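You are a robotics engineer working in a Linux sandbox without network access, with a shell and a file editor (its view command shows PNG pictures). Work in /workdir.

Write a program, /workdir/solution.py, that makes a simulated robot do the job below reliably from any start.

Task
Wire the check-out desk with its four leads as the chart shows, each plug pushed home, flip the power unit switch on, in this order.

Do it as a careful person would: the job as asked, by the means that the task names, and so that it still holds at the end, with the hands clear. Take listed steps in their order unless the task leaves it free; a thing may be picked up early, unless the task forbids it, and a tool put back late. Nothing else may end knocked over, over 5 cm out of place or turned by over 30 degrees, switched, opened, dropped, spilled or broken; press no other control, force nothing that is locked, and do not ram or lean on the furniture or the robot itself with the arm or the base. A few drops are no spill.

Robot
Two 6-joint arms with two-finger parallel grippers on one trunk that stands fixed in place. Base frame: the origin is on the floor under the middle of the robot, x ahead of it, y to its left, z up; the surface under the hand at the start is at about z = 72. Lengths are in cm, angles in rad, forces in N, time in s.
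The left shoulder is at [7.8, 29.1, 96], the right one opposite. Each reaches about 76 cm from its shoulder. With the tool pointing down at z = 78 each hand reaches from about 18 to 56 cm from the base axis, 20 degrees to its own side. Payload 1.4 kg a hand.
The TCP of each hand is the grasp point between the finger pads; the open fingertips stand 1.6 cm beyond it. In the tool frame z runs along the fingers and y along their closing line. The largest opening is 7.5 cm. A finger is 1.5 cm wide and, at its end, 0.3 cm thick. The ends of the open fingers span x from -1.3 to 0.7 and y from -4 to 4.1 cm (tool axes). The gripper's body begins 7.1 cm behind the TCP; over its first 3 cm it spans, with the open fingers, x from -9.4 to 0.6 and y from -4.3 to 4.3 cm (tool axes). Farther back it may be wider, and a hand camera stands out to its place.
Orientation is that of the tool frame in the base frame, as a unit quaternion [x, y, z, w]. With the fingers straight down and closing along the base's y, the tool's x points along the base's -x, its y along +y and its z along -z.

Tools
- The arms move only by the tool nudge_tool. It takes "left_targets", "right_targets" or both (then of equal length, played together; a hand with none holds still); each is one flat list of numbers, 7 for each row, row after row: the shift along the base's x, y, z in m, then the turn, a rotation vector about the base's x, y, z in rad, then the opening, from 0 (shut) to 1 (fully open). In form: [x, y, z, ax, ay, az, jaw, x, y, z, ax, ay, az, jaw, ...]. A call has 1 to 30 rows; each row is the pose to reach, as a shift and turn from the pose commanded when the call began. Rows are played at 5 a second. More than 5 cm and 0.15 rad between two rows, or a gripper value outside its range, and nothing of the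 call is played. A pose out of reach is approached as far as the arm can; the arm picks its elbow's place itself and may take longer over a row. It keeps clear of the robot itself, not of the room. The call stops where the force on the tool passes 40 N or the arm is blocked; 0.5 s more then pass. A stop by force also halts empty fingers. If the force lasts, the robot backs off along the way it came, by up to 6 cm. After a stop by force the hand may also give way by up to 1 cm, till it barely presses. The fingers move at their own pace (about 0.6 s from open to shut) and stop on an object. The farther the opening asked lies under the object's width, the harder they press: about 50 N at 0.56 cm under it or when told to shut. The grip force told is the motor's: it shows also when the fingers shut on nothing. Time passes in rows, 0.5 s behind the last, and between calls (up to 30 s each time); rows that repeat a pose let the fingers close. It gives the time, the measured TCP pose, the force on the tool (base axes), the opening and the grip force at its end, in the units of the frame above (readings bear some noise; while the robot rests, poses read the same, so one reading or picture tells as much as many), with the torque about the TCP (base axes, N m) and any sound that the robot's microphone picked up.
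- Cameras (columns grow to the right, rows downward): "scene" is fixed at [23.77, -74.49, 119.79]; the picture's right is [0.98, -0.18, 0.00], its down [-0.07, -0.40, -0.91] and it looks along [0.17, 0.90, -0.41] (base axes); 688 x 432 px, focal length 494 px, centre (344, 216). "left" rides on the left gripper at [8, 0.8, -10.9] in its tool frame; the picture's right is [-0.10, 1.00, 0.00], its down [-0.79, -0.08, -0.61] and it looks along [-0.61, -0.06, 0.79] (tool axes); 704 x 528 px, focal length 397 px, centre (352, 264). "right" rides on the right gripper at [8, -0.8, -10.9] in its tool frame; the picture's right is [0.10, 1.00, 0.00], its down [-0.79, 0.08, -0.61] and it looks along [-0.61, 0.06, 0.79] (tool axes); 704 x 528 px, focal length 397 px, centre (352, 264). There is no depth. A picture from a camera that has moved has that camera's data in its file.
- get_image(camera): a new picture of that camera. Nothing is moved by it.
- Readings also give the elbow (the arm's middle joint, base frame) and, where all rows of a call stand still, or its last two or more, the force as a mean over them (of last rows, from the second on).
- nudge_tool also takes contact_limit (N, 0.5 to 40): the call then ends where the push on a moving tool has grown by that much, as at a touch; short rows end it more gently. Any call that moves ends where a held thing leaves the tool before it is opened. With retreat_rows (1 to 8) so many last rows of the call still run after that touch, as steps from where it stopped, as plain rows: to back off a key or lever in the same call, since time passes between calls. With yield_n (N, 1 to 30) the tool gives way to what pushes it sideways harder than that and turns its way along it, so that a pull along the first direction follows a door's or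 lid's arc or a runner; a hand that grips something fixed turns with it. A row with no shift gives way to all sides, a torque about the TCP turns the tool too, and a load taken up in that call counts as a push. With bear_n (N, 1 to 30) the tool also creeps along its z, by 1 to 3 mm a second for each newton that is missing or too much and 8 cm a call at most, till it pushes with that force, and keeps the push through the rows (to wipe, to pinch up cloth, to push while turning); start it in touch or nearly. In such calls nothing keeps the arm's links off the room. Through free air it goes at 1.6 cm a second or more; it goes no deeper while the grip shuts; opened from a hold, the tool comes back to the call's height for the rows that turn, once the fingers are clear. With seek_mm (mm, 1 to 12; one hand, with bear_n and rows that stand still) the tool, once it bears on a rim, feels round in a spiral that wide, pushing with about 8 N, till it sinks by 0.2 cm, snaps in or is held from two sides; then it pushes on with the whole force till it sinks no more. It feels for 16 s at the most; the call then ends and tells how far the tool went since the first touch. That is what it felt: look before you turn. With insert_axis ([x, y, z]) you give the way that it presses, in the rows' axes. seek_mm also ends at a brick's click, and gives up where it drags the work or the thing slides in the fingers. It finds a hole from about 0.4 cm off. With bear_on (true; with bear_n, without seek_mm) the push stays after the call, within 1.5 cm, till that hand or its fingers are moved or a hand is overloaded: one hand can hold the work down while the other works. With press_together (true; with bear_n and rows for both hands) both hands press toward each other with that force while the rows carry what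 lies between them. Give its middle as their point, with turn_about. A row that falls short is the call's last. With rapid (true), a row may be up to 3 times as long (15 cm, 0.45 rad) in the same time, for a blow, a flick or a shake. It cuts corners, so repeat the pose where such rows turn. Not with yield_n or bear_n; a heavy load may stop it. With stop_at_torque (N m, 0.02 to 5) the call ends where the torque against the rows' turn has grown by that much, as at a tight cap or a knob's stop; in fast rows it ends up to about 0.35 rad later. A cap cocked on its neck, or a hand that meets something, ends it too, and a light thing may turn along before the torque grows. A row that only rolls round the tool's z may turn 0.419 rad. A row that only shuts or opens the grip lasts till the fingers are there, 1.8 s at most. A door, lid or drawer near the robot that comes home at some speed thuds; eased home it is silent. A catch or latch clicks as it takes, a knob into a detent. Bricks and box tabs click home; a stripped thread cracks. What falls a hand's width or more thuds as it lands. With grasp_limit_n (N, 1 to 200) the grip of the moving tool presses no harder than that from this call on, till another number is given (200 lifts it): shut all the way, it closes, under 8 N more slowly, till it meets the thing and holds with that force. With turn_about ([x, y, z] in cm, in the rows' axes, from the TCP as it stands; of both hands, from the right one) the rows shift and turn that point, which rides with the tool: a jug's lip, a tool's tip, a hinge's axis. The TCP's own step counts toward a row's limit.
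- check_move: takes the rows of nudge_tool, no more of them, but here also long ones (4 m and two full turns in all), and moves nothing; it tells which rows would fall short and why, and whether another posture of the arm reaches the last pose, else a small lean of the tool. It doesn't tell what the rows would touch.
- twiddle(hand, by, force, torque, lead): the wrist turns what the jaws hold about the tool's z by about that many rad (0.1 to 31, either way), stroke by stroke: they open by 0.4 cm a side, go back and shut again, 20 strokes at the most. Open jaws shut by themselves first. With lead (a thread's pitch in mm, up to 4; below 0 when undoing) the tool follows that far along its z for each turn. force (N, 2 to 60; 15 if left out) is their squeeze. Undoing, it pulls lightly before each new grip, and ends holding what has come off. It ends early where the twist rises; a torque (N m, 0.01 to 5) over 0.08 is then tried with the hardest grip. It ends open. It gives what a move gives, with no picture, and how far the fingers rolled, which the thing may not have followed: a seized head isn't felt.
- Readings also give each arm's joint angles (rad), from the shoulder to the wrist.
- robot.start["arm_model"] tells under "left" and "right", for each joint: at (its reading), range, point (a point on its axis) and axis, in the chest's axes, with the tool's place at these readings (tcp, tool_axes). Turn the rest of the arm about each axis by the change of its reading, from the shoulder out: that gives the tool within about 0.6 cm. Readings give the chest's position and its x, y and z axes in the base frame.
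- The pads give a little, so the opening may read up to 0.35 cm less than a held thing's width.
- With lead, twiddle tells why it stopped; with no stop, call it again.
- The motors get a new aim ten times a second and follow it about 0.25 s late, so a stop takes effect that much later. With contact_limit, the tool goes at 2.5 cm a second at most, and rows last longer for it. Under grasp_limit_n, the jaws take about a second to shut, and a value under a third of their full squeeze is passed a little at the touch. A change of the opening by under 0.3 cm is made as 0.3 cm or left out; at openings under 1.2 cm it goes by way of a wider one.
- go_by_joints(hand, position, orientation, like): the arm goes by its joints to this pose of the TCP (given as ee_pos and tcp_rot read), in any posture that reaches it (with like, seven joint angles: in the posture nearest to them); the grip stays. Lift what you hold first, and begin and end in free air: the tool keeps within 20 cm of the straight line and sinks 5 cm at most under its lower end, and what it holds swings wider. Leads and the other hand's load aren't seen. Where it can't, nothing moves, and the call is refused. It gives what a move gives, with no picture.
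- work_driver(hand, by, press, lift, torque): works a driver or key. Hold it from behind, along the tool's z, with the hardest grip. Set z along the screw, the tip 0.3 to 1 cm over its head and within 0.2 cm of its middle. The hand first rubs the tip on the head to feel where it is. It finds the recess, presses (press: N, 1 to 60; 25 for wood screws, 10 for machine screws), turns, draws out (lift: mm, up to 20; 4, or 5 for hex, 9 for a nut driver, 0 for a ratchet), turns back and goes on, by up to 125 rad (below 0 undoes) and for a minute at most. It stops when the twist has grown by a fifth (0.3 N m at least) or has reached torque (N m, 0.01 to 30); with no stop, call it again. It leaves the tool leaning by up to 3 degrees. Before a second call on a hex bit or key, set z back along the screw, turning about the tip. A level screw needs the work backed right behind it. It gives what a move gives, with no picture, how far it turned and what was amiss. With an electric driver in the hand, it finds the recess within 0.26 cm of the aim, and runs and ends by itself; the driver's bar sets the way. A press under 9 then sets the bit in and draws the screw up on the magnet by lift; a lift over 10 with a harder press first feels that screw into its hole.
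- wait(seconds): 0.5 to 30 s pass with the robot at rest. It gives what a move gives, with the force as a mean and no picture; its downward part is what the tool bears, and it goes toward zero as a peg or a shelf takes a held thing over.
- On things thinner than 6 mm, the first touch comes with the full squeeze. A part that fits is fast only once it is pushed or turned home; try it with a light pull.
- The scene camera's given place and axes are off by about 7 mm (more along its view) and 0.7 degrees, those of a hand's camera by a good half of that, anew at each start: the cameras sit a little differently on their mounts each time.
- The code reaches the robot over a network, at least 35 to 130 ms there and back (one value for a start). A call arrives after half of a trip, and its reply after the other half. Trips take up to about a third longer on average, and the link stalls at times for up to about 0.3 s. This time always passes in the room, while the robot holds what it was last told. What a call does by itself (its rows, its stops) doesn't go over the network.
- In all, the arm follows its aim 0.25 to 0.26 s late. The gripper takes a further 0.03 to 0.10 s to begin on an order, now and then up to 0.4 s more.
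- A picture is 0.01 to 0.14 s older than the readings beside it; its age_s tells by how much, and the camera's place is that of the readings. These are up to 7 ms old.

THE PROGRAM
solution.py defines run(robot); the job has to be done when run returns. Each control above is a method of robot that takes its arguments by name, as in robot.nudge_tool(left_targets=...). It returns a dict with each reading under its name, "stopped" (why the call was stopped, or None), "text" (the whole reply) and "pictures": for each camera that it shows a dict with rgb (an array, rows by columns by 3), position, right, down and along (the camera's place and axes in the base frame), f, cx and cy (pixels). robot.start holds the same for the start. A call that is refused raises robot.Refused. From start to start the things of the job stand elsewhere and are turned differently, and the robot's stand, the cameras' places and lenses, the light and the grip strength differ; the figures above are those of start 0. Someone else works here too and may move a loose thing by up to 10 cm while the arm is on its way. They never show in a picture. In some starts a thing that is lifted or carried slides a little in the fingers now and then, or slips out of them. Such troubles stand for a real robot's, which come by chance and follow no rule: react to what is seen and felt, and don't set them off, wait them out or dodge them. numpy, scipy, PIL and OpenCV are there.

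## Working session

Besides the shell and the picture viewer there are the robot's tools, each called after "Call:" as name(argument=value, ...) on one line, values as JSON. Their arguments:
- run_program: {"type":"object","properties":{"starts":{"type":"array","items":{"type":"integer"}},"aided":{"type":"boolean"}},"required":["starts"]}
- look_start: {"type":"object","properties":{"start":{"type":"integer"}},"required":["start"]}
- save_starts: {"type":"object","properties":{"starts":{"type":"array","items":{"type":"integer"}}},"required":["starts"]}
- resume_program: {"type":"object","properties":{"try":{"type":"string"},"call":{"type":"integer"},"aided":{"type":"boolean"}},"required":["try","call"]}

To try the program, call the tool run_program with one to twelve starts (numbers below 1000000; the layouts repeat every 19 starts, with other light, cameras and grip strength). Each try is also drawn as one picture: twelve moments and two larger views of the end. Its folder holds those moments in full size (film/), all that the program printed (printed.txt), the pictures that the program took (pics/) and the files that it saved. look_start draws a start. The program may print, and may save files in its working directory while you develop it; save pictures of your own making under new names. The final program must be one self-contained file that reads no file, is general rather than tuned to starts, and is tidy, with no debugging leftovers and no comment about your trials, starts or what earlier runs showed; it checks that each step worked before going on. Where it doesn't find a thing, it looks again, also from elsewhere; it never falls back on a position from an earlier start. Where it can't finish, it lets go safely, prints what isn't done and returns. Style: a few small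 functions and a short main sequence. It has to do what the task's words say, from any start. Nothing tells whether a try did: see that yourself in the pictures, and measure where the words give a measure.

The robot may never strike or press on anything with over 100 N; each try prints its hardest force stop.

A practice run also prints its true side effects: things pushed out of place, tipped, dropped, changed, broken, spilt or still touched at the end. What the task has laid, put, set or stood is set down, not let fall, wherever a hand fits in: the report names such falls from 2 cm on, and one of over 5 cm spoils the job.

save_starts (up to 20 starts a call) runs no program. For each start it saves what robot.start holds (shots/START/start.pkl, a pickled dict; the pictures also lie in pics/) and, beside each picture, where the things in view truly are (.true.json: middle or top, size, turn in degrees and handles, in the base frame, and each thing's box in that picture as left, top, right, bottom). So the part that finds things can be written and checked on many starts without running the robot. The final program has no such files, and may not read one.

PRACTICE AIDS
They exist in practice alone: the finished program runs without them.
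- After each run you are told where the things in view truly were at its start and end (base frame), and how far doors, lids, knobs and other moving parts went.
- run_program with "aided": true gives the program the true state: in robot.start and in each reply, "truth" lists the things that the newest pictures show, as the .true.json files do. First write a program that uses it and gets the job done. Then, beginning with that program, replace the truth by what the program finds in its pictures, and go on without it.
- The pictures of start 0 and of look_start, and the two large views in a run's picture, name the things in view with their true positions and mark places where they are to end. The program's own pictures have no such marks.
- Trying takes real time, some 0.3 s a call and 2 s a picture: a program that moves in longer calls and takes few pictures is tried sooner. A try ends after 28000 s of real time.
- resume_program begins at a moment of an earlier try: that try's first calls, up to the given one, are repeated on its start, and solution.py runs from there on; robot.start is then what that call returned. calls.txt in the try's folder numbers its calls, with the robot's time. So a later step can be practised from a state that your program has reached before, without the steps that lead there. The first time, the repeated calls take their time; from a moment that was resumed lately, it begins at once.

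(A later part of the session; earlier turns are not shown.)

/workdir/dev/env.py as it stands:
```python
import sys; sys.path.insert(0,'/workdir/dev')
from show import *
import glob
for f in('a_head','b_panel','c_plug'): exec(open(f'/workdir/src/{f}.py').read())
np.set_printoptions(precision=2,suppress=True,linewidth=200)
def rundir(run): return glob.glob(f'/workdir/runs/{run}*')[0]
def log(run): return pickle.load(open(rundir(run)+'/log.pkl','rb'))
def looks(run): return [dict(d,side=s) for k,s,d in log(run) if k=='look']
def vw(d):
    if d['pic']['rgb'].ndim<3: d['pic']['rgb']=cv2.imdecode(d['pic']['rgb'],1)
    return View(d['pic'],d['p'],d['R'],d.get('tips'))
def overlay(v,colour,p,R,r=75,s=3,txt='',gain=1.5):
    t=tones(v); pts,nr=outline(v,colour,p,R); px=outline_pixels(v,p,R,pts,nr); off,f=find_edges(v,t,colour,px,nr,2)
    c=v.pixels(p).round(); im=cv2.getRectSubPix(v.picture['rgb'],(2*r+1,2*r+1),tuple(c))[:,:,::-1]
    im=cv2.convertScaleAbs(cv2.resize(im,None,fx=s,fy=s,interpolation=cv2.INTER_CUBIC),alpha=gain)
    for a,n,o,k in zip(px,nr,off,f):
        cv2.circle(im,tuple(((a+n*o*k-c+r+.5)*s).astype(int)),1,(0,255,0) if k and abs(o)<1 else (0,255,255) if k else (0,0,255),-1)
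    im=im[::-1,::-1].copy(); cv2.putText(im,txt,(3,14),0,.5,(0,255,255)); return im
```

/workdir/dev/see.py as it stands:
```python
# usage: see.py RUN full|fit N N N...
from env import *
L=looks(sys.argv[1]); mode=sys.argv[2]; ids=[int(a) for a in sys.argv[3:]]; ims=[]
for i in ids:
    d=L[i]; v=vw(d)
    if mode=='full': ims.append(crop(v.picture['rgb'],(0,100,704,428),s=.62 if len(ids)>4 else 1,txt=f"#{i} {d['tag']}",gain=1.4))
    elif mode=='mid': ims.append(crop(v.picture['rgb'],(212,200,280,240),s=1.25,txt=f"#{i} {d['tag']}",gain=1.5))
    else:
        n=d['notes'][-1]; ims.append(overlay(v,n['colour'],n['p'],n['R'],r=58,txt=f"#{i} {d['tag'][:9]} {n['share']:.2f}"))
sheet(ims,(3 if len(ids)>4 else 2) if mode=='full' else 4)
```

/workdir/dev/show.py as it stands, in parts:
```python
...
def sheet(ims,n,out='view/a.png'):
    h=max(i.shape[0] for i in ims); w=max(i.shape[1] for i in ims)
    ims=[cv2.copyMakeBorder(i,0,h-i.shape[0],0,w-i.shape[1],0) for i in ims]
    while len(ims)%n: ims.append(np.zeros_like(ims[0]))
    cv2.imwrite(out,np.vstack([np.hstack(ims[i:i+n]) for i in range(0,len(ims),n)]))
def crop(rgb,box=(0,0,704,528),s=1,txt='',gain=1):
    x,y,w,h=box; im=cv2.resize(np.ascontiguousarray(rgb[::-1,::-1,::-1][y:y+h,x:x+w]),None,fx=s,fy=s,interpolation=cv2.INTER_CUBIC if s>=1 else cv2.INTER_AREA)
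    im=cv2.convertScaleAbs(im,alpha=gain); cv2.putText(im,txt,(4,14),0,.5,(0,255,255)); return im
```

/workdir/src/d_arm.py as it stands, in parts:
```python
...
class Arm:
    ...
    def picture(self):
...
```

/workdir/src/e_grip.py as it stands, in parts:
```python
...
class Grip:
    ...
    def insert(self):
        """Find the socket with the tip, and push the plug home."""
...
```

```bash
cd /workdir && python dev/sum.py 012_start13 700; python dev/sum.py 012_start15 1200; grep -n "STEP\|  plan\|SURVEY" runs/012_start13*/log.txt | cut -c1-170 | head -60
```

```text
== 012_start13 | snaps 9 surveys 3 | Not done: the switch is off.
   PRINT None :: #53 pressed 12 [0.07 -0.13 -0.31] [0.3 1. -0.5]
   SCAN None :: #253 SURVEY gre 2.03 [-8.61 -6.68] -2; | #263 !! heard: pop, pop
   DC IN None :: #298 measure 0.4 [-0.27 -0. 0.13] [0.16 1.52 0.28]  | #320 pressed 12 [0.13 0.19 -0.31] [0.7 1.3 -0.1]
   POWER DC OUT None :: #343 TROUBLE no hand can move the black plug | #343 TROUBLE no hand can move the black plug | #343 TROUBLE no hand can move the black plug | #343 TROUBLE no hand can move the black plug | #343 TROUBLE no hand can move the black plug | #343 TROUBLE no hand can move the black plug | #343 TROUBLE no hand can move the black plug | #349 inspect TERMINAL NET 0.0 [-0.2 0. 0. ] | #350 inspect ROUTER LAN 0.0 [-0.2 0. 0. ] | #351 inspect POWER DC OUT 0.18 [-0.27 -0.04 -0. ] | #388 TROUBLE no hand can move the black plug | #388 TROUBLE no hand can move the black plug | #388 TROUBLE no hand can move the black plug | #388 TROUBLE no hand can move the black plug | #388 TROUBLE no hand can move the black p
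== 012_start15 | snaps 8 surveys 2 | The desk is wired and switched on.
   DC IN 15 :: #151 measure 0.52 [0.41 -0.05 0.05] [0.12 -1.11 -0.25] 
   SCANNER USB None :: #203 !! stopped in row 11 (left hand): the arm was blocked; the commanded pose is now the measured one | #204 pressed 24 [0.43 -0.02 0.1 ] [0. 1.4 0.6] | #204 !! stopped in row 11 (left hand): the arm was blocked; the commanded pose is now the measured one | #205 pressed 26 [0.46 -0.02 0.1 ] [-0. 1.7 0.8] | #205 !! stopped in row 11 (left hand): the arm was blocked; the commanded pose is now the measured one | #206 pressed 30 [0.48 -0.02 0.1 ] [0.2 1.5 0.9] | #214 pressed 12 [-0.25 -0.09 -0.26] [-0.3 2.2 0.3] | #221 pressed 12 [0.26 -0.01 0.16] [-0.4 1.2 0.1] | #222 !! stopped in row 12 (left hand): the arm was blocked; the commanded pose is now the measured one | #223 pressed 24 [0.3 -0.01 0.16] [-0.4 2.4 0.2] | #223 !! stopped in row 12 (left hand): the arm was blocked; the commanded pose is now the measured one | #224 pressed 26 [0.31 -0.01 0.16] [-0.4 2.7 0.5] | #224 !! stopped in row 11 (left hand): the arm was blocked; the commanded pose is now the measured one | #225 pressed 30 [0.34 -0.01 0.16] [0. 2.6 0.4] | #238 pressed 12 [-0.3 -0.07 -0.41] [-0.3 2.5 0.6] | #243 pressed 12 [-0.14 0.14 -0.27] [-0.4 2.1 0. ] | #251 !! stopped in row 11 (left hand): the arm was blocked; the
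   DC IN None :: #351 pressed 24 [0.54 0.01 0.09] [1.1 1.6 0.1] | #352 pressed 26 [0.57 0.01 0.08] [1.5 2.1 -0.1] | #352 !! stopped in row 12 (left hand): the arm was blocked; the commanded pose is now the measured one | #353 pressed 30 [0.56 0.01 0.08] [1.6 2.3 -0. ] | #354 inspect TERMINAL DC IN 0.68 [-0.63 0.2 0.02] | #355 inspect TERMINAL DC IN 0.71 [-0.64 0.2 0.02] | #360 measure 0.33 [-0.01 -0.03 -0.02] [0.07 0.41 -0.29] 
34:SURVEY gre 2.01 [-10.27  -8.2 ] 1; blu 2.14 [-14.32   4.95] 18; blu 2.05 [-19.34  22.61] 19; yel 2.04 [-14.55 -12.49] 18; bla 2.07 [-16.97  32.11] 26; bla 2.07 [-4.96 
44:SURVEY gre 2.05 [-10.3   -8.19] 2; gre 2.02 [ -9.41 -42.15] 0; blu 2.14 [-14.32   4.95] 18; blu 2.05 [-19.34  22.61] 19; yel 2.08 [-14.54 -12.49] 18; yel 2.03 [ -9.01 
45:STEP TERMINAL PRINT None
59:  plan left (0, 0, 0, 0) from [-14.32   4.95  -2.36] 18 to [-10.5    8.4   -2.36]
86:  plan left (0, 30, 0, 0) from [-10.5    8.4   -2.36] 0 to [-1.6  8.4  0. ]
90:  plan left (0, 30, 0, 0) from [-10.42   8.39  -2.37] 15 to [-1.6  8.4  0. ]
218:STEP PRINTER USB None
232:  plan left (0, -15, 0, 0) from [-19.34  22.61  -2.34] 19 to [-13.    21.8   -2.36]
249:  plan left (0, -15, 0, 0) from [-19.51  22.99  -2.3 ] 33 to [-13.    21.8   -2.36]
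284:  plan left (0, 15, 0, 0) from [-13.    21.8   -2.36] 0 to [-7.5  21.8  -2.36]
311:  plan left (0, 30, 0, 0) from [-7.5  21.8  -2.36] 0 to [-1.6 21.8  0. ]
364:STEP POWER DC OUT 2.8
365:STEP SCANNER USB -2.8
366:  plan left (0, 30, 0, 0) from [-10.3   -8.19  -2.37] 2 to [-5.   -4.3  -2.36]
393:STEP TERMINAL NET None
408:  plan right (0, 0, 0, 0) from [-14.54 -12.49  -2.28] 18 to [-10.5   -8.4   -2.29]
436:  plan left (0, 30, 0, 0) from [-10.5   -8.4   -2.29] 0 to [-1.6 -8.4  0. ]
509:STEP ROUTER LAN None
511:  plan right (0, 30, 0, 0) from [ -9.01 -29.62  -2.28] 18 to [ -1.6 -20.2   0. ]
515:  plan right (0, 30, 0, 0) from [ -8.85 -28.66  -2.28] -21 to [ -1.6 -20.2   0. ]
569:STEP TERMINAL SCAN -14.3
570:  plan right (0, 30, 0, 0) from [ -9.41 -42.15  -2.37] 0 to [ -5.   -14.3   -2.36]
574:  plan right (0, 30, 0, 0) from [ -9.28 -42.09  -2.36] -7 to [ -5.   -14.3   -2.36]
602:STEP TERMINAL DC IN 15
606:  plan left (0, 0, 0, 0) from [-16.97  32.11  -2.37] 26 to [-10.5   15.    -2.37]
634:  plan left (0, 30, 0, 0) from [-10.5   15.    -2.37] 0 to [-5.   15.   -2.37]
638:  plan left (0, 30, 0, 0) from [-10.47  15.04  -2.38] -26 to [-5.   15.   -2.37]
665:STEP SCANNER USB 28
666:  plan left (0, 30, 0, 0) from [-5.   -4.3  -2.36] 0 to [-5.   28.   -2.36]
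670:  plan left (0, 30, 0, 0) from [-5.13 -4.29 -2.36] 8 to [-5.   28.   -2.36]
699:STEP TERMINAL SCAN -2.8
700:  plan left (0, 30, 0, 0) from [ -5.   -14.3   -2.36] 0 to [-5.   -4.3  -2.36]
704:  plan left (0, 30, 0, 0) from [ -5.02 -13.59  -2.35] -12 to [-5.   -4.3  -2.36]
733:STEP SCANNER USB None
734:  plan left (0, 30, 0, 0) from [-5.   28.   -2.36] 0 to [-1.6 34.5  0. ]
738:  plan left (0, 30, 0, 0) from [-5.08 27.89 -2.35] 10 to [-1.6 34.5  0. ]
796:STEP POWER DC OUT -14.3
797:  plan left (0, 30, 0, 0) from [-4.97 -0.17 -2.37] 19 to [ -5.   -14.3   -2.37]
826:STEP TERMINAL SCAN None
827:  plan left (0, 30, 0, 0) from [-5.   -4.3  -2.36] 0 to [-1.6  2.8  0. ]
845:SURVEY gre 2.03 [-8.61 -6.68] -2;
846:  plan left (0, 30, 0, 0) from [-8.61 -6.68 -2.36] -2 to [-1.6  2.8  0. ]
951:STEP TERMINAL DC IN None
952:  plan left (0, 30, 0, 0) from [-5.   15.   -2.37] 0 to [-1.6 -2.8  0. ]
956:  plan left (0, 30, 0, 0) from [-4.67 15.27 -2.37] -24 to [-1.6 -2.8  0. ]
1109:STEP POWER DC OUT None
1111:  plan right (0, 30, 0, 0) from [ -5.   -14.3   -2.37] 0 to [ -1.6 -37.5   0. ]
1148:  plan right (0, 30, 0, 0) from [ -5.   -20.2   -2.29] 0 to [ -1.6 -20.2   0. ]
1152:  plan right (0, 30, 0, 0) from [ -3.07 -14.56  -2.26] 0 to [ -1.6 -20.2   0. ]
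1211:  plan left (0, 30, 0, 0) from [-5.   -8.4  -2.29] 0 to [-1.6 -8.4  0. ]
1215:  plan left (0, 30, 0, 12) from [-2.9  -6.76 -2.28] -9 to [-1.6 -8.4  0. ]
```

View /workdir/runs/012_start13/film.png

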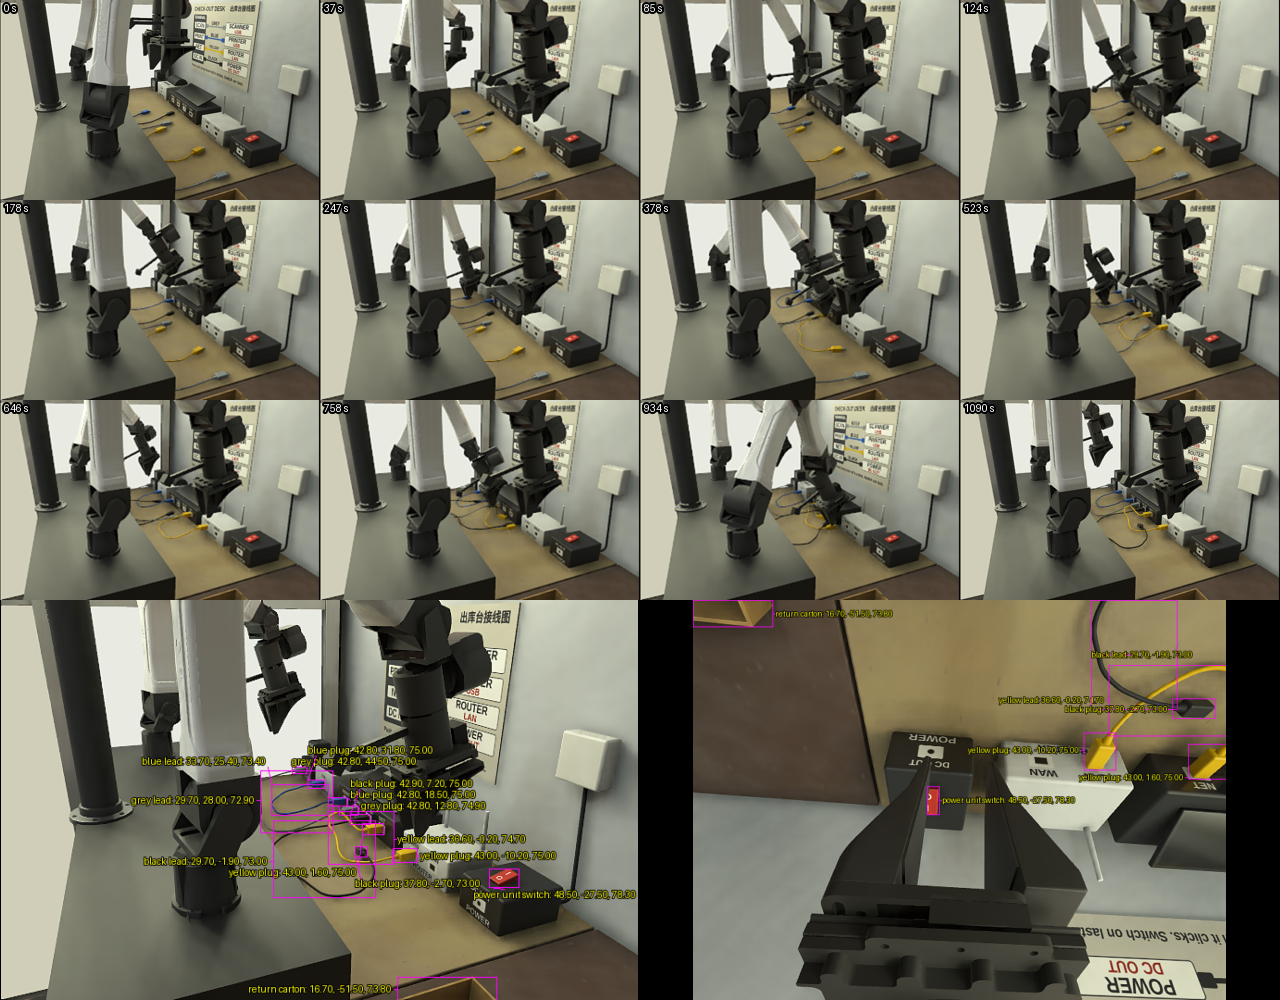

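```bash
cd /workdir && sed -n 796,875p runs/012_start13*/log.txt | cut -c1-150; rm -f view/a.png; cd dev; python see.py 012_start13 full 200 231 240 241 243 246 254 259 264
```

```text
STEP POWER DC OUT -14.3
  plan left (0, 30, 0, 0) from [-4.97 -0.17 -2.37] 19 to [ -5.   -14.3   -2.37]
l 650.0 at [-5.84 -0.79  4.21] e [ 0.12  1.73 -1.9   1.19  0.75  0.73] F [-2.7  2.5  1.2] gap 2.69 
 look #238 l spot<<genexpr> 29 tcp [-6.01 -0.88  4.07] surprise [-0.1  -0.09 -0.15]
   spot [-4.97 -0.17 -2.37] 2.11 [-5.03 -0.16] 17; 1.87 [-4.71 15.2 ] -22;
l 652.0 at [-6.35 -0.24  0.49] e [-0.29  1.24 -0.4  -0.02 -0.56 -0.52] F [-1.8 -0.1  2.6] gap 2.69 
 look #239 l take<advance 18 tcp [-6.4  -0.3   0.54] surprise [-0.01 -0.05  0.01]
l 653.5 at [-6.06 -0.4  -0.83] e [-0.32  0.79 -0.07 -0.26 -0.53 -0.58] F [-0.6 -0.3  3.2] gap 2.69 
 look #240 l take<advance 14 tcp [-6.1  -0.38 -0.81] surprise [0.01 0.02 0.01]
l 654.9 at [-6.03 -0.38 -1.14] e [-0.33  0.9   0.2  -1.06 -0.36 -0.57] F [-1.  -0.2  3.9] gap 2.69 
 look #241 l take<advance 14 tcp [-6.07 -0.37 -1.1 ] surprise [0.01 0.01 0.01]
   grasp miss [-0.13  0.05  0.09]
l 656.5 at [-5.92 -0.43 -1.04] e [-0.04  0.12 -0.8   0.47  0.04  0.11] F [-2.3  1.1  0.7] gap 1.3 
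 look #242 l take<advance 14 tcp [-5.97 -0.39 -1.07] surprise [ 0.01  0.05 -0.04]
 look #243 l measure<take 14 tcp [-5.96 -0.39 -1.07] surprise [ 0.  0. -0.]
   measure 0.36 [ 0.16 -0.03  0.  ] [-0.08  0.53  0.25] offset [-0.2 -0.   1.6]
l 658.5 at [-5.91 -0.55  2.88] e [ 0.19 -0.8  -1.63  1.3  -0.59  0.49] F [ 0.6  1.  -3.7] gap 1.3 
l 660.1 at [-9.74 -0.27  2.63] e [ 0.38 -1.07 -0.32 -0.03  0.93  0.21] F [ 4.1 -2.7 -3. ] gap 1.3 
l 662.7 at [ -9.38 -14.38   3.42] e [ 0.54  1.39 -1.46  0.99 -0.49 -0.32] F [-2.6  4.4  1.1] gap 1.3 
l 664.0 at [ -5.98 -14.29   3.04] e [-0.14  1.36 -1.34  0.99 -0.86 -0.48] F [-3.7  5.7  0.9] gap 1.3 
 look #244 l put_down<advance 27 tcp [ -6.12 -14.19   2.82] surprise [-0.11  0.1  -0.25]
l 665.8 at [ -6.2  -14.42   0.21] e [-0.22  1.27  0.4  -0.77 -0.55 -0.55] F [ 0.6 -0.5  3.1] gap 1.3 
 look #245 l put_down<advance 21 tcp [ -6.21 -14.43   0.23] surprise [ 0.   -0.    0.03]
l 667.3 at [ -6.19 -14.25  -0.66] e [-0.28  1.47 -0.03 -0.32  0.76 -0.19] F [0.5 0.  2.7] gap 1.3 
 look #246 l put_down<advance 20 tcp [ -6.23 -14.31  -0.67] surprise [ 0.02 -0.03 -0.04]
l 669.1 at [ -6.07 -14.32  -1.14] e [-0.26  1.26 -1.09 -0.31  0.57  0.71] F [-3.4  5.1  1.9] gap 1.3 
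   put miss [ 0.08 -0.06 -0.03]
l 670.4 at [ -6.11 -14.44  -1.08] e [-0.01  0.35 -0.49  0.15  0.11 -0.02] F [ 0.4 -2.   0.4] gap 2.59 
l 672.2 at [ -6.25 -14.36   0.36] e [-0.05 -1.6  -1.11  0.94  0.14  0.16] F [-0.1  1.  -3. ] gap 2.59 
l 673.6 at [ -5.83 -14.65   5.99] e [-0.14 -1.06 -0.69  0.94  0.07  0.04] F [ 1.5 -0.6 -2.3] gap 2.59 
STEP TERMINAL SCAN None
  plan left (0, 30, 0, 0) from [-5.   -4.3  -2.36] 0 to [-1.6  2.8  0. ]
l 675.5 at [-5.91 -4.01  3.76] e [ 0.26 -1.3   0.07 -0.21 -0.44 -0.22] F [ 3.4 -3.1 -2.7] gap 3.19 
 look #247 l spot<<genexpr> 26 tcp [-5.97 -3.99  3.85] surprise [-0.05  0.03  0.1 ]
   spot [-5.   -4.3  -2.36]
l 677.0 at [-5.99 -4.23  3.94] e [ 0.56 -1.34 -0.92 -0.21  0.55 -0.26] F [ 1.6 -0.3 -3.1] gap 3.19 
 look #248 l spot<<genexpr> 25 tcp [-5.93 -4.15  3.91] surprise [ 0.07  0.09 -0.02]
   spot [-5.   -4.3  -2.36]
l 678.6 at [-5.97 -4.35  5.5 ] e [ 0.5  -1.42 -0.78  0.93 -0.61  0.19] F [-0.4 -0.5 -2.8] gap 3.19 
 look #249 l spot<<genexpr> 26 tcp [-6.01 -4.34  5.53] surprise [ 0.01 -0.    0.01]
   spot [-5.   -4.3  -2.36]
l 681.1 at [-14.88   1.96  11.06] e [-0.18 -0.93 -1.32  0.96 -0.61 -0.67] F [-0.2 -0.7 -2.8] gap 0.0 
 look #250 l sweep<survey 17 tcp [-14.7    1.73  11.15] surprise [ 0.15 -0.22  0.07]
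l 683.3 at [-14.36  13.01  10.98] e [-0.09 -1.37  0.38 -0.18  0.45 -0.48] F [ 5.1 -1.9 -1.2] gap 0.0 
 look #251 l sweep<survey 30 tcp [-14.32  12.95  11.12] surprise [ 0.03 -0.05  0.15]
l 685.2 at [-14.51  23.04  10.9 ] e [ 0.07 -1.13 -0.03  0.46  0.57 -0.61] F [ 3.5  0.7 -0.4] gap 0.0 
 look #252 l sweep<survey 26 tcp [-14.44  22.98  10.92] surprise [ 0.06 -0.04  0.02]
l 687.2 at [-14.56  32.98  10.95] e [-0.06  0.81 -0.77  0.81  0.49 -0.66] F [-2.9 -1.9  0.5] gap 0.0 
 look #253 l sweep<survey 11 tcp [-14.44  32.93  10.98] surprise [ 0.1  -0.03  0.04]
SURVEY gre 2.03 [-8.61 -6.68] -2;
  plan left (0, 30, 0, 0) from [-8.61 -6.68 -2.36] -2 to [-1.6  2.8  0. ]
l 692.2 at [-10.38  -6.31   3.65] e [ 0.03  0.94 -0.52 -0.59  0.89  0.24] F [-2.7  4.6  1.7] gap 3.19 
 look #254 l spot<<genexpr> 28 tcp [-10.56  -5.79   3.27] surprise [-0.18  0.53 -0.39]
   spot [-8.61 -6.68 -2.36] 1.92 [-8.55 -6.67] -2;
l 694.0 at [-9.55 -6.79  0.93] e [-0.39  0.93 -0.53 -1.26 -0.59 -0.91] F [-3.6  3.2  2.1] gap 3.19 
 look #255 l take<advance 28 tcp [-9.63 -6.85  0.95] surprise [-0.07 -0.08  0.01]
l 695.6 at [-9.02 -6.98 -0.28] e [-0.15  1.22 -0.09  0.08 -0.46 -0.26] F [-0.9 -1.   2.5] gap 3.19 
 look #256 l take<advance 29 tcp [-8.99 -6.95 -0.23] surprise [0.07 0.03 0.04]
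l 697.1 at [-9.38 -6.7  -1.11] e [ 0.07  1.23 -0.06  0.    0.52  0.22] F [-1.2  1.2  2.1] gap 3.19 
 look #257 l take<advance 27 tcp [-9.28 -6.52 -1.11] surprise [ 0.13  0.15 -0.01]
   grasp miss [0.22 0.12 0.09]
l 698.7 at [-9.16 -6.62 -1.03] e [-0.    0.08 -0.48  0.69  0.13 -0.09] F [-0.8  2.1  0.4] gap 1.7 
 look #258 l take<advance 30 tcp [-9.2  -6.62 -1.07] surprise [-0.03  0.   -0.05]
 look #259 l measure<take 30 tcp [-9.2  -6.63 -1.08] surprise [ 0. -0. -0.]
   measure 0.59 [ 0.05 -0.    0.03] [ 0.52  1.13 -0.27] offset [ 0.09 -0.    1.44]
l 700.6 at [-9.38 -6.27  2.59] e [ 0.13 -1.43 -0.97  0.5  -0.28 -0.39] F [-0.2  0.4 -4. ] gap 1.7 
l 702.6 at [-8.49 -0.57  3.71] e [-1.66 -1.55  1.    3.75  3.8  -1.79] F [ 3.7 -9.8 -6.7] gap 1.7 
l 704.0 at [-6.22  0.5   2.95] e [-2.06  1.11 -0.88  3.38  6.33 -1.41] F [-4.8 -6.2 -1.2] gap 1.7 
l 705.4 at [-5.55  0.79  1.45] e [-2.54  1.09 -0.4   2.02  6.77 -1.84] F [-6.3 -6.2  1.2] gap 1.68 
 look #260 l insert<advance 11 tcp [-5.73  0.27  1.7 ] surprise [-0.15 -0.53  0.27]
 look #261 l measure<insert 11 tcp [-5.73  0.27  1.69] surprise [-0.  0. -0.]
   measure 0.78 [-0.19 -0.01  0.13] [-0.07  0.18 -0.24] offset [ 0.03 -0.    1.45]
l 707.4 at [-5.3   0.64  1.49] e [-3.23  0.97 -0.09  4.02  8.24 -2.31] F [-6.6 -8.   0.1] gap 1.7 
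 look #262 l line_up<insert 10 tcp [-5.34  0.56  1.53] surprise [-0.02 -0.07  0.02]
l 709.0 at [-5.    0.95  1.36] e [-3.44  1.05  0.09  3.77  9.43 -2.04] F [-7.2 -7.9  1.3] gap 1.7 
 look #263 l line_up<insert 10 tcp [-5.02  0.91  1.4 ] surprise [ 0.01 -0.05  0.02]
   line [-1.85 -2.25  0.02] [-4.01  2.58 -4.55]
l 712.5 at [-4.4   6.25  1.16] e [-1.08 -1.61  0.69  1.71  1.77 -0.7 ] F [ 5.  -5.3 -3.9] gap 1.68 !!  heard: pop, pop
 look #264 l line_up<insert 18 tcp [-4.4   6.52  1.05] surprise [ 0.01  0.27 -0.09]
   line [-1.23  3.91 -0.33] [2.59 2.6  2.67]
```

View /workdir/view/a.png

```text
The path /workdir/view/a.png does not exist. Please provide a valid path.
```

```bash
cd /workdir; cat dev/show.py; python dev/see.py 012_start13 full 200 231 240 244 247 254 259 261 264; ls view
```

```text
import sys,pickle,cv2,numpy as np; sys.path.insert(0,'/workdir/dev')
def sheet(ims,n,out='view/a.png'):
    h=max(i.shape[0] for i in ims); w=max(i.shape[1] for i in ims)
    ims=[cv2.copyMakeBorder(i,0,h-i.shape[0],0,w-i.shape[1],0) for i in ims]
    while len(ims)%n: ims.append(np.zeros_like(ims[0]))
    cv2.imwrite(out,np.vstack([np.hstack(ims[i:i+n]) for i in range(0,len(ims),n)]))
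def crop(rgb,box=(0,0,704,528),s=1,txt='',gain=1):
    x,y,w,h=box; im=cv2.resize(np.ascontiguousarray(rgb[::-1,::-1,::-1][y:y+h,x:x+w]),None,fx=s,fy=s,interpolation=cv2.INTER_CUBIC if s>=1 else cv2.INTER_AREA)
    im=cv2.convertScaleAbs(im,alpha=gain); cv2.putText(im,txt,(4,14),0,.5,(0,255,255)); return im
a.png
b.png
m_left0.png
m_left1.png
m_left2.png
m_right0.png
m_right1.png
m_right2.png
m_scene0.png
m_scene1.png
m_scene2.png
t.png
```

View /workdir/view/a.png

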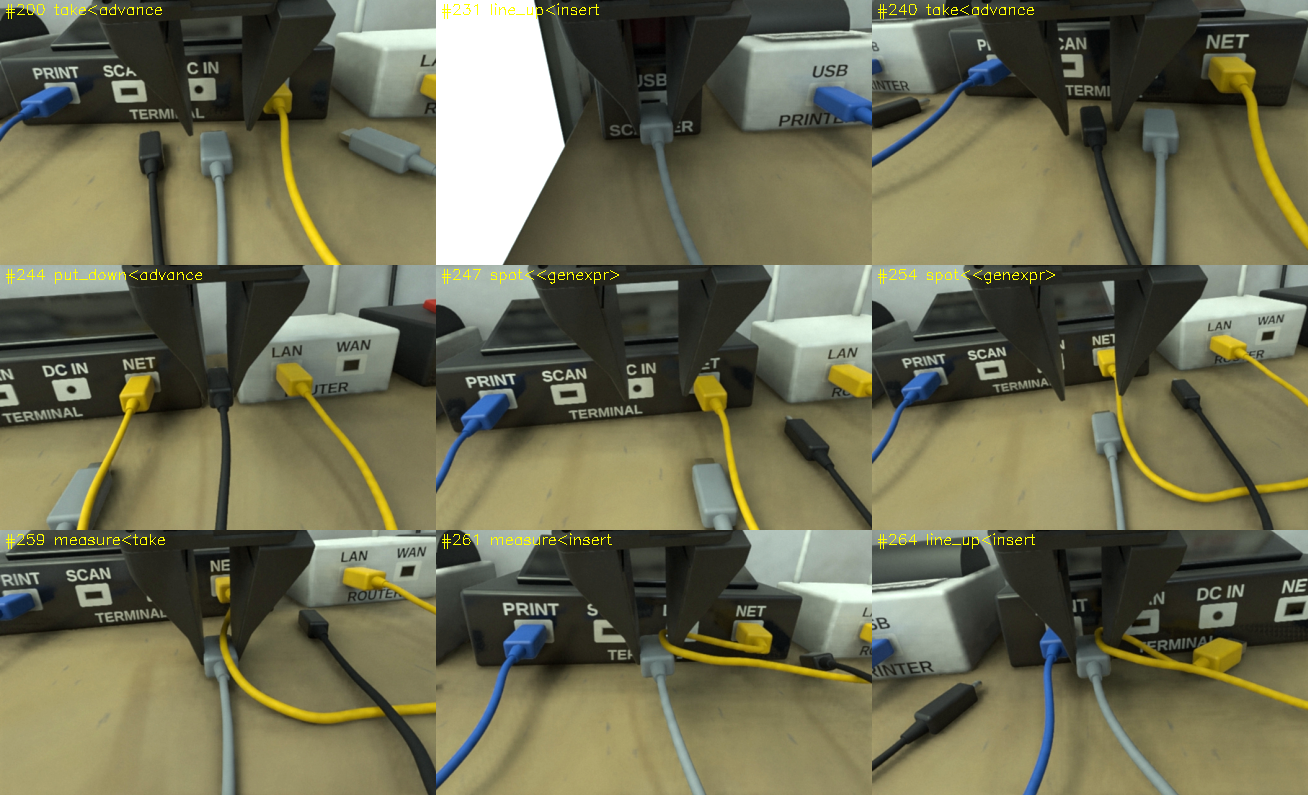

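```bash
cd /workdir && sed -n 1109,1124p runs/012_start13*/log.txt | cut -c1-170; grep -n "STEP\|  plan\|SURVEY" runs/012_start15*/log.txt | cut -c1-130 | tail -32; grep -n "measure\|pressed" runs/012_start15*/log.txt | sed -n '/SCANNER/,$p' | head -3; awk '/STEP SCANNER USB None/{f=1} /STEP POWER DC OUT -14/{f=0} f' runs/012_start15*/log.txt | grep "measure \|pressed\|TROUBLE\|inspect\|plan" | cut -c1-130;  rm -f view/a.png; python dev/see.py 012_start15 full 189 196 202 206 275 300 335 349 354
```

```text
STEP POWER DC OUT None
l 891.6 at [-12.11  27.68  13.46] e [-0.41 -0.3  -1.48  0.82 -0.56 -0.81] F [-0.4 -0.9 -2.3] gap 2.59 
  plan right (0, 30, 0, 0) from [ -5.   -14.3   -2.37] 0 to [ -1.6 -37.5   0. ]
r 894.6 at [ -5.93 -14.17   4.22] e [ 0.58  1.06 -0.68 -0.86  1.2   0.77] F [-3.3 -4.5  0.7] gap 2.69 
 look #343 r spot<<genexpr> 28 tcp [ -5.92 -14.28   4.18] surprise [ 0.   -0.08 -0.02]
   spot [ -5.   -14.3   -2.37] 1.89 [ -3.23 -11.48] 37;
TROUBLE no hand can move the black plug
TROUBLE no hand can move the black plug
TROUBLE no hand can move the black plug
TROUBLE no hand can move the black plug
TROUBLE no hand can move the black plug
TROUBLE no hand can move the black plug
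TROUBLE no hand can move the black plug
r 907.3 at [-11.11 -34.7   13.79] e [-0.45 -1.18 -0.27  1.07 -0.4  -0.71] F [ 2.   1.1 -1.5] gap 2.69 
l 909.3 at [-3.89 34.5   6.7 ] e [-0.29  0.74 -1.24 -0.03 -0.64 -0.71] F [-2.6 -1.6  0.6] gap 2.59 
 look #344 l inspect<wire 14 tcp [-3.83 34.54  6.88] surprise [0.09 0.04 0.15]
340:  plan right (0, 30, 0, 0) from [-10.5   -8.4   -2.29] 0 to [-1.6 -8.4  0. ]
390:STEP ROUTER LAN None
391:  plan right (0, 30, 0, 0) from [-10.91 -33.42  -2.29] 11 to [ -1.6 -20.2   0. ]
395:  plan right (0, 30, 0, 0) from [-10.69 -31.84  -2.27] -43 to [ -1.6 -20.2   0. ]
446:STEP TERMINAL SCAN -14.3
447:  plan right (0, 30, 0, 0) from [-10.29 -37.75  -2.37] 10 to [ -5.   -14.3   -2.36]
475:STEP TERMINAL DC IN 15
477:  plan left (0, 30, 10, 0) from [-4.17 38.15 -2.37] 0 to [-5.   15.   -2.37]
481:  plan left (0, 30, 10, 0) from [-3.98 38.03 -2.38] 14 to [-5.   15.   -2.37]
510:STEP SCANNER USB 28
511:  plan left (0, 30, 0, 0) from [-5.   -2.8  -2.36] 0 to [-5.   28.   -2.36]
515:  plan left (0, 30, 0, 0) from [-4.82 -2.94 -2.35] -10 to [-5.   28.   -2.36]
544:STEP TERMINAL SCAN -2.8
546:  plan right (0, 30, 0, 0) from [ -5.   -14.3   -2.36] 0 to [-5.   -2.8  -2.36]
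550:  plan right (0, 30, 0, 0) from [ -5.03 -13.99  -2.36] -9 to [-5.   -2.8  -2.36]
579:STEP SCANNER USB None
581:  plan left (0, 30, 0, 0) from [-5.   28.   -2.36] 0 to [-1.6 34.5  0. ]
585:  plan left (0, 30, 0, 0) from [-5.07 28.6  -2.36] 14 to [-1.6 34.5  0. ]
836:  plan left (0, 30, 0, 0) from [-5.   34.26 -2.36] 1 to [-1.6 34.5  0. ]
912:STEP POWER DC OUT -14.3
913:  plan left (0, 30, 0, 0) from [-4.53  3.66 -2.37] -1 to [ -5.   -14.3   -2.37]
918:  plan right (0, 30, 0, 0) from [-4.3   3.33 -2.35] 20 to [ -5.   -14.3   -2.37]
947:STEP TERMINAL SCAN None
949:  plan left (0, 30, 0, 0) from [-5.   -2.8  -2.36] 0 to [-1.6  2.8  0. ]
953:  plan left (0, 30, 0, 0) from [-5.05 -2.63 -2.35] -7 to [-1.6  2.8  0. ]
1048:STEP TERMINAL DC IN None
1049:  plan left (0, 30, 0, 0) from [-5.   15.   -2.37] 0 to [-1.6 -2.8  0. ]
1053:  plan left (0, 30, 0, -12) from [-4.35 14.45 -2.35] -58 to [-1.6 -2.8  0. ]
1057:  plan left (0, 30, 0, 0) from [-4.64 14.29 -2.35] -44 to [-1.6 -2.8  0. ]
1159:STEP POWER DC OUT None
1161:  plan right (0, 30, 0, 0) from [ -5.   -14.3   -2.37] 0 to [ -1.6 -37.5   0. ]
1165:  plan right (0, 30, 0, 0) from [ -6.12 -13.33  -2.37] -25 to [ -1.6 -37.5   0. ]
  plan left (0, 30, 0, 0) from [-5.   28.   -2.36] 0 to [-1.6 34.5  0. ]
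  plan left (0, 30, 0, 0) from [-5.07 28.6  -2.36] 14 to [-1.6 34.5  0. ]
   measure 0.77 [-0.06 -0.04  0.04] [ 0.1   0.48 -0.6 ] offset [-0.04  0.    1.52]
   measure 0.77 [-0.15  0.    0.13] [ 0.22  4.01 -0.25] offset [-0.01 -0.04  1.46]
   pressed 12 nose [ 0.34 -0.02  0.1 ] [0.2 0.7 0.2] None
   pressed 22 nose [ 0.42 -0.02  0.1 ] [0.  1.2 0.2] None
   pressed 24 nose [ 0.43 -0.02  0.1 ] [0.  1.4 0.6] None
   pressed 26 nose [ 0.46 -0.02  0.1 ] [-0.   1.7  0.8] None
   pressed 30 nose [ 0.48 -0.02  0.1 ] [0.2 1.5 0.9] None
   pressed 12 nose [-0.25 -0.09 -0.26] [-0.3  2.2  0.3] None
   pressed 12 nose [ 0.26 -0.01  0.16] [-0.4  1.2  0.1] None
   pressed 22 nose [ 0.3  -0.01  0.16] [-0.5  1.9  0.1] None
   pressed 24 nose [ 0.3  -0.01  0.16] [-0.4  2.4  0.2] None
   pressed 26 nose [ 0.31 -0.01  0.16] [-0.4  2.7  0.5] None
   pressed 30 nose [ 0.34 -0.01  0.16] [0.  2.6 0.4] None
   pressed 12 nose [-0.3  -0.07 -0.41] [-0.3  2.5  0.6] None
   pressed 12 nose [-0.14  0.14 -0.27] [-0.4  2.1  0. ] None
   pressed 12 nose [ 0.32 -0.05  0.14] [0.2 0.9 0.3] None
   pressed 22 nose [ 0.42 -0.05  0.13] [0.  1.5 0.5] None
   pressed 24 nose [ 0.43 -0.05  0.13] [0.  2.  0.6] None
   pressed 26 nose [ 0.43 -0.05  0.12] [-0.   2.3  1.1] None
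   pressed 30 nose [ 0.42 -0.05  0.13] [0.2 2.1 1. ] None
TROUBLE the tip did not find SCANNER USB
  plan left (0, 30, 0, 0) from [-5.   34.26 -2.36] 1 to [-1.6 34.5  0. ]
   measure 0.88 [ 0.02 -0.02  0.04] [-0.1   0.78  0.43] offset [-0.15 -0.    1.56]
   measure 0.77 [-0.1  -0.03  0.15] [ 0.27 -5.43 -0.98] offset [-0.19 -0.02  1.54]
   pressed 12 nose [ 0.53  0.03 -0.04] [-0.1  0.5  0.1] None
   pressed 22 nose [ 0.97  0.04 -0.04] [-0.   0.  -0.1] snap
 look #283 l inspect<finish 14 tcp [-3.86 34.32  6.54] surprise [ 0.09 -0.04  0.09]
   inspect SCANNER USB 0.44 [0.42 0.02 0.04]
```

View /workdir/view/a.png

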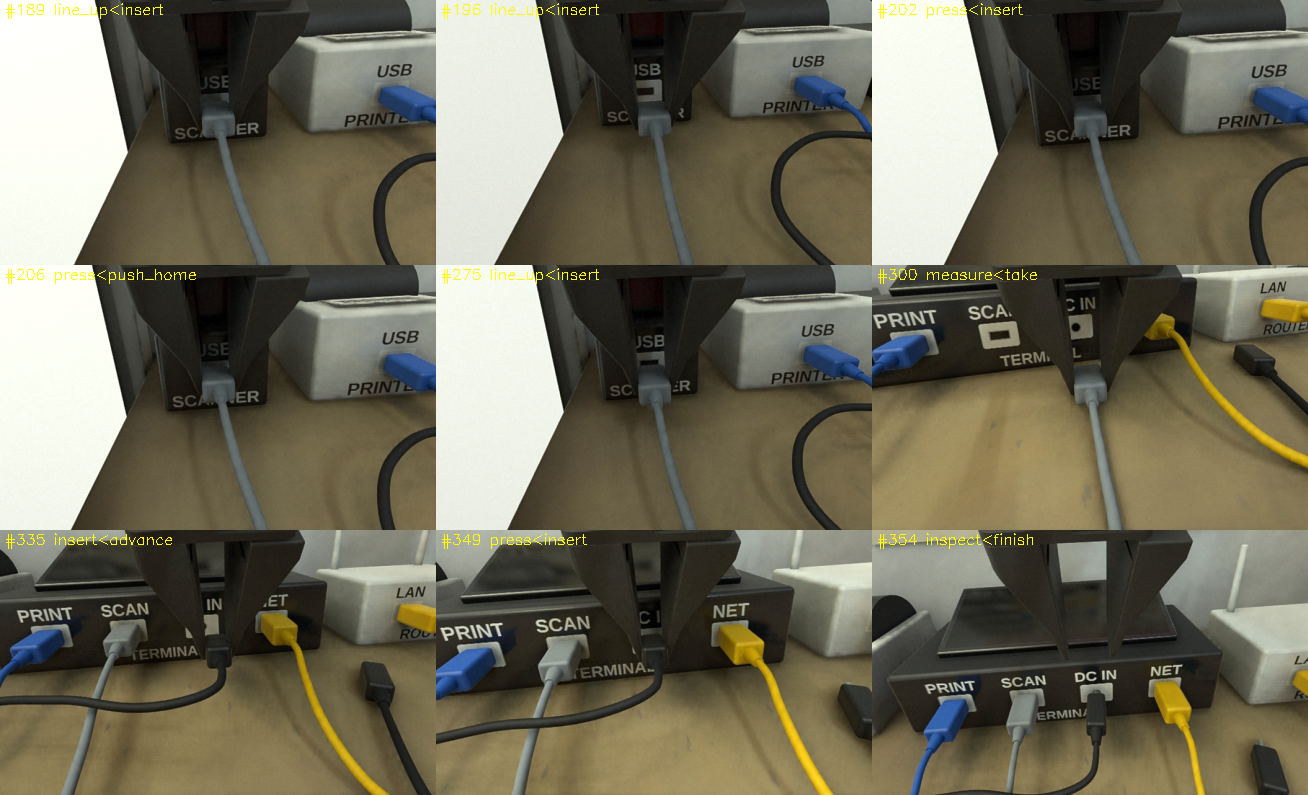

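```bash
cd /workdir && awk '/STEP/{s=$0} /look #/{print $2,$4,s}' runs/012_start15*/log.txt | grep "spot\|put_down\|inspect" | awk '{printf "%s:%s(%s %s) ", $1,substr($2,1,4),$5,$6}' | cut -c1-2500; rm -f view/a.png; python - <<'E'
import sys; sys.path.insert(0,'dev')
from env import *
L=looks('012_start15')
ids=[6,8,9,76,143,146,154,162,283,284,326,362]
sheet([crop(vw(L[i]).picture['rgb'],(0,150,704,378),s=.62,txt=f"#{i} {L[i]['tag']}",gain=1.4) for i in ids],3)
E
```

```text
#16:spot(PRINT None) #22:put_(PRINT None) #23:put_(PRINT None) #24:put_(PRINT None) #25:spot(PRINT None) #55:insp(PRINT None) #56:spot(USB None) #57:spot(USB None) #73:insp(USB None) #74:spot(USB -2.8) #80:put_(USB -2.8) #81:put_(USB -2.8) #82:put_(USB -2.8) #83:spot(USB -2.8) #89:put_(USB -2.8) #90:put_(USB -2.8) #91:put_(USB -2.8) #92:spot(NET None) #98:put_(NET None) #99:put_(NET None) #100:put_(NET None) #101:spot(NET None) #117:insp(NET None) #118:spot(LAN None) #119:spot(LAN None) #135:insp(LAN None) #136:spot(SCAN -14.3) #142:put_(SCAN -14.3) #143:put_(SCAN -14.3) #144:put_(SCAN -14.3) #145:spot(DC IN) #146:spot(DC IN) #152:put_(DC IN) #153:put_(DC IN) #154:put_(DC IN) #155:spot(USB 28) #156:spot(USB 28) #162:put_(USB 28) #163:put_(USB 28) #164:put_(USB 28) #165:spot(SCAN -2.8) #166:spot(SCAN -2.8) #172:put_(SCAN -2.8) #173:put_(SCAN -2.8) #174:put_(SCAN -2.8) #175:spot(USB None) #176:spot(USB None) #255:put_(USB None) #256:put_(USB None) #257:put_(USB None) #258:spot(USB None) #283:insp(USB None) #284:spot(DC OUT) #285:spot(DC OUT) #291:put_(DC OUT) #292:put_(DC OUT) #293:put_(DC OUT) #294:spot(SCAN None) #295:spot(SCAN None) #326:insp(SCAN None) #327:spot(DC IN) #328:spot(DC IN) #329:spot(DC IN) #354:insp(DC IN) #355:insp(DC IN) #362:insp(DC IN) #363:spot(DC OUT) #364:spot(DC OUT) #380:insp(DC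 OUT) #381:insp(DC OUT) #382:insp(DC OUT) #383:insp(DC OUT) #384:insp(DC OUT) #385:insp(DC OUT) #386:insp(DC OUT) #387:insp(DC OUT) #388:insp(DC OUT) 
```

View /workdir/view/a.png

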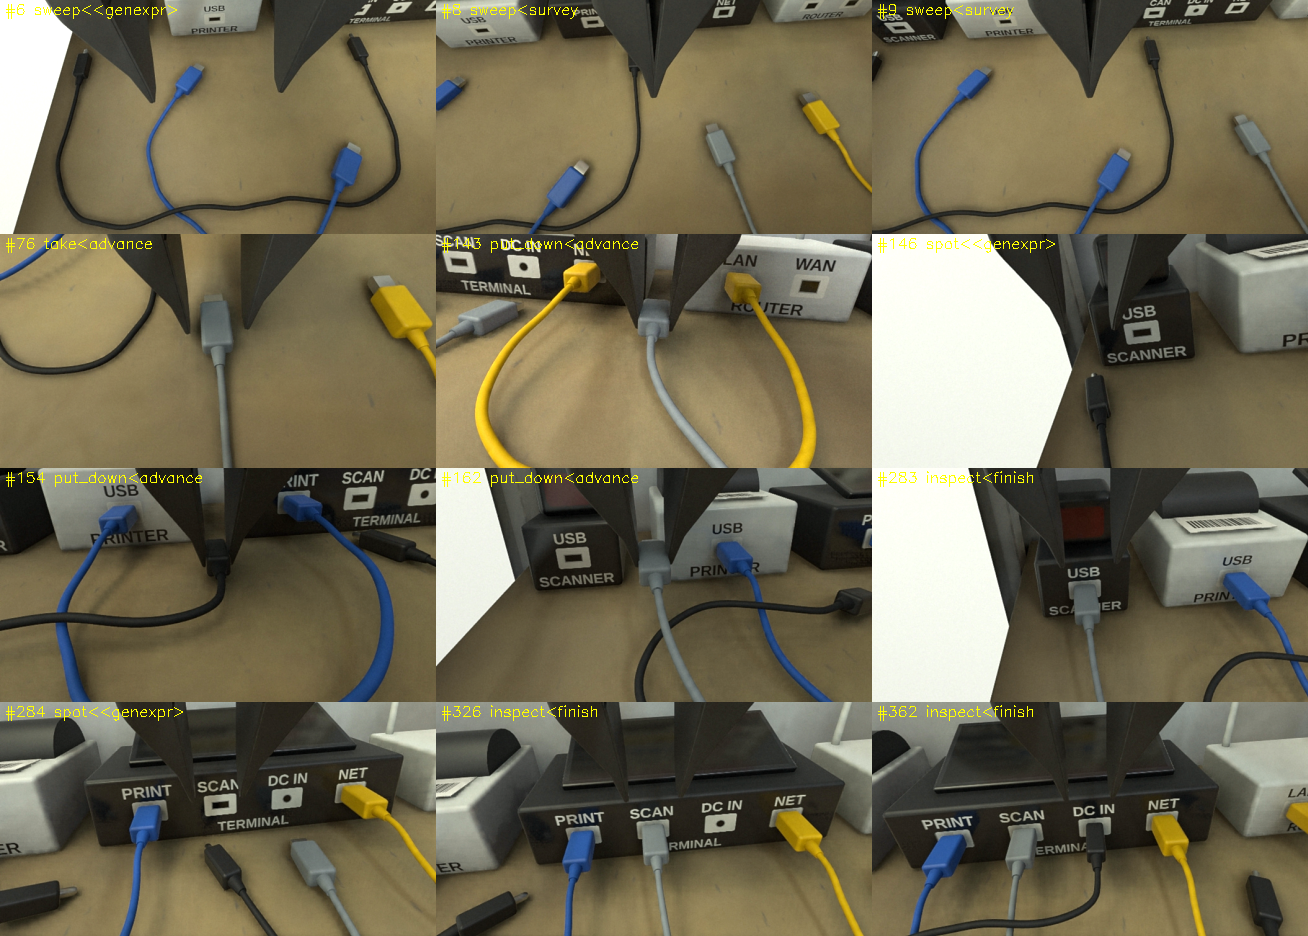

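```bash
cd /workdir && ls runs/012_start15/ runs/012_start15/film; rm -f view/a.png; python - <<'E'
import sys,glob; sys.path.insert(0,'dev')
from env import *
L=looks('012_start15')
fs=sorted(glob.glob('runs/012_start15/film/*'))
ims=[cv2.convertScaleAbs(cv2.resize(cv2.imread(f)[140:380,220:540],None,fx=2,fy=2,interpolation=cv2.INTER_CUBIC),alpha=1.3) for f in fs if 'scene' in f or True][-5:]
ims=ims[:4]+[crop(vw(L[i]).picture['rgb'],(0,150,704,378),s=.9,txt=f"#{i} {L[i]['tag']}",gain=1.4) for i in (382,383)]
sheet(ims,2)
E
```

```text
runs/012_start15/:
calls.txt
film
film.png
log.pkl
log.txt
pics
printed.txt
solution.py

runs/012_start15/film:
00_0s.png
01_37s.png
02_74s.png
03_124s.png
04_180s.png
05_251s.png
06_345s.png
07_477s.png
08_620s.png
09_763s.png
10_895s.png
11_1042s.png
```

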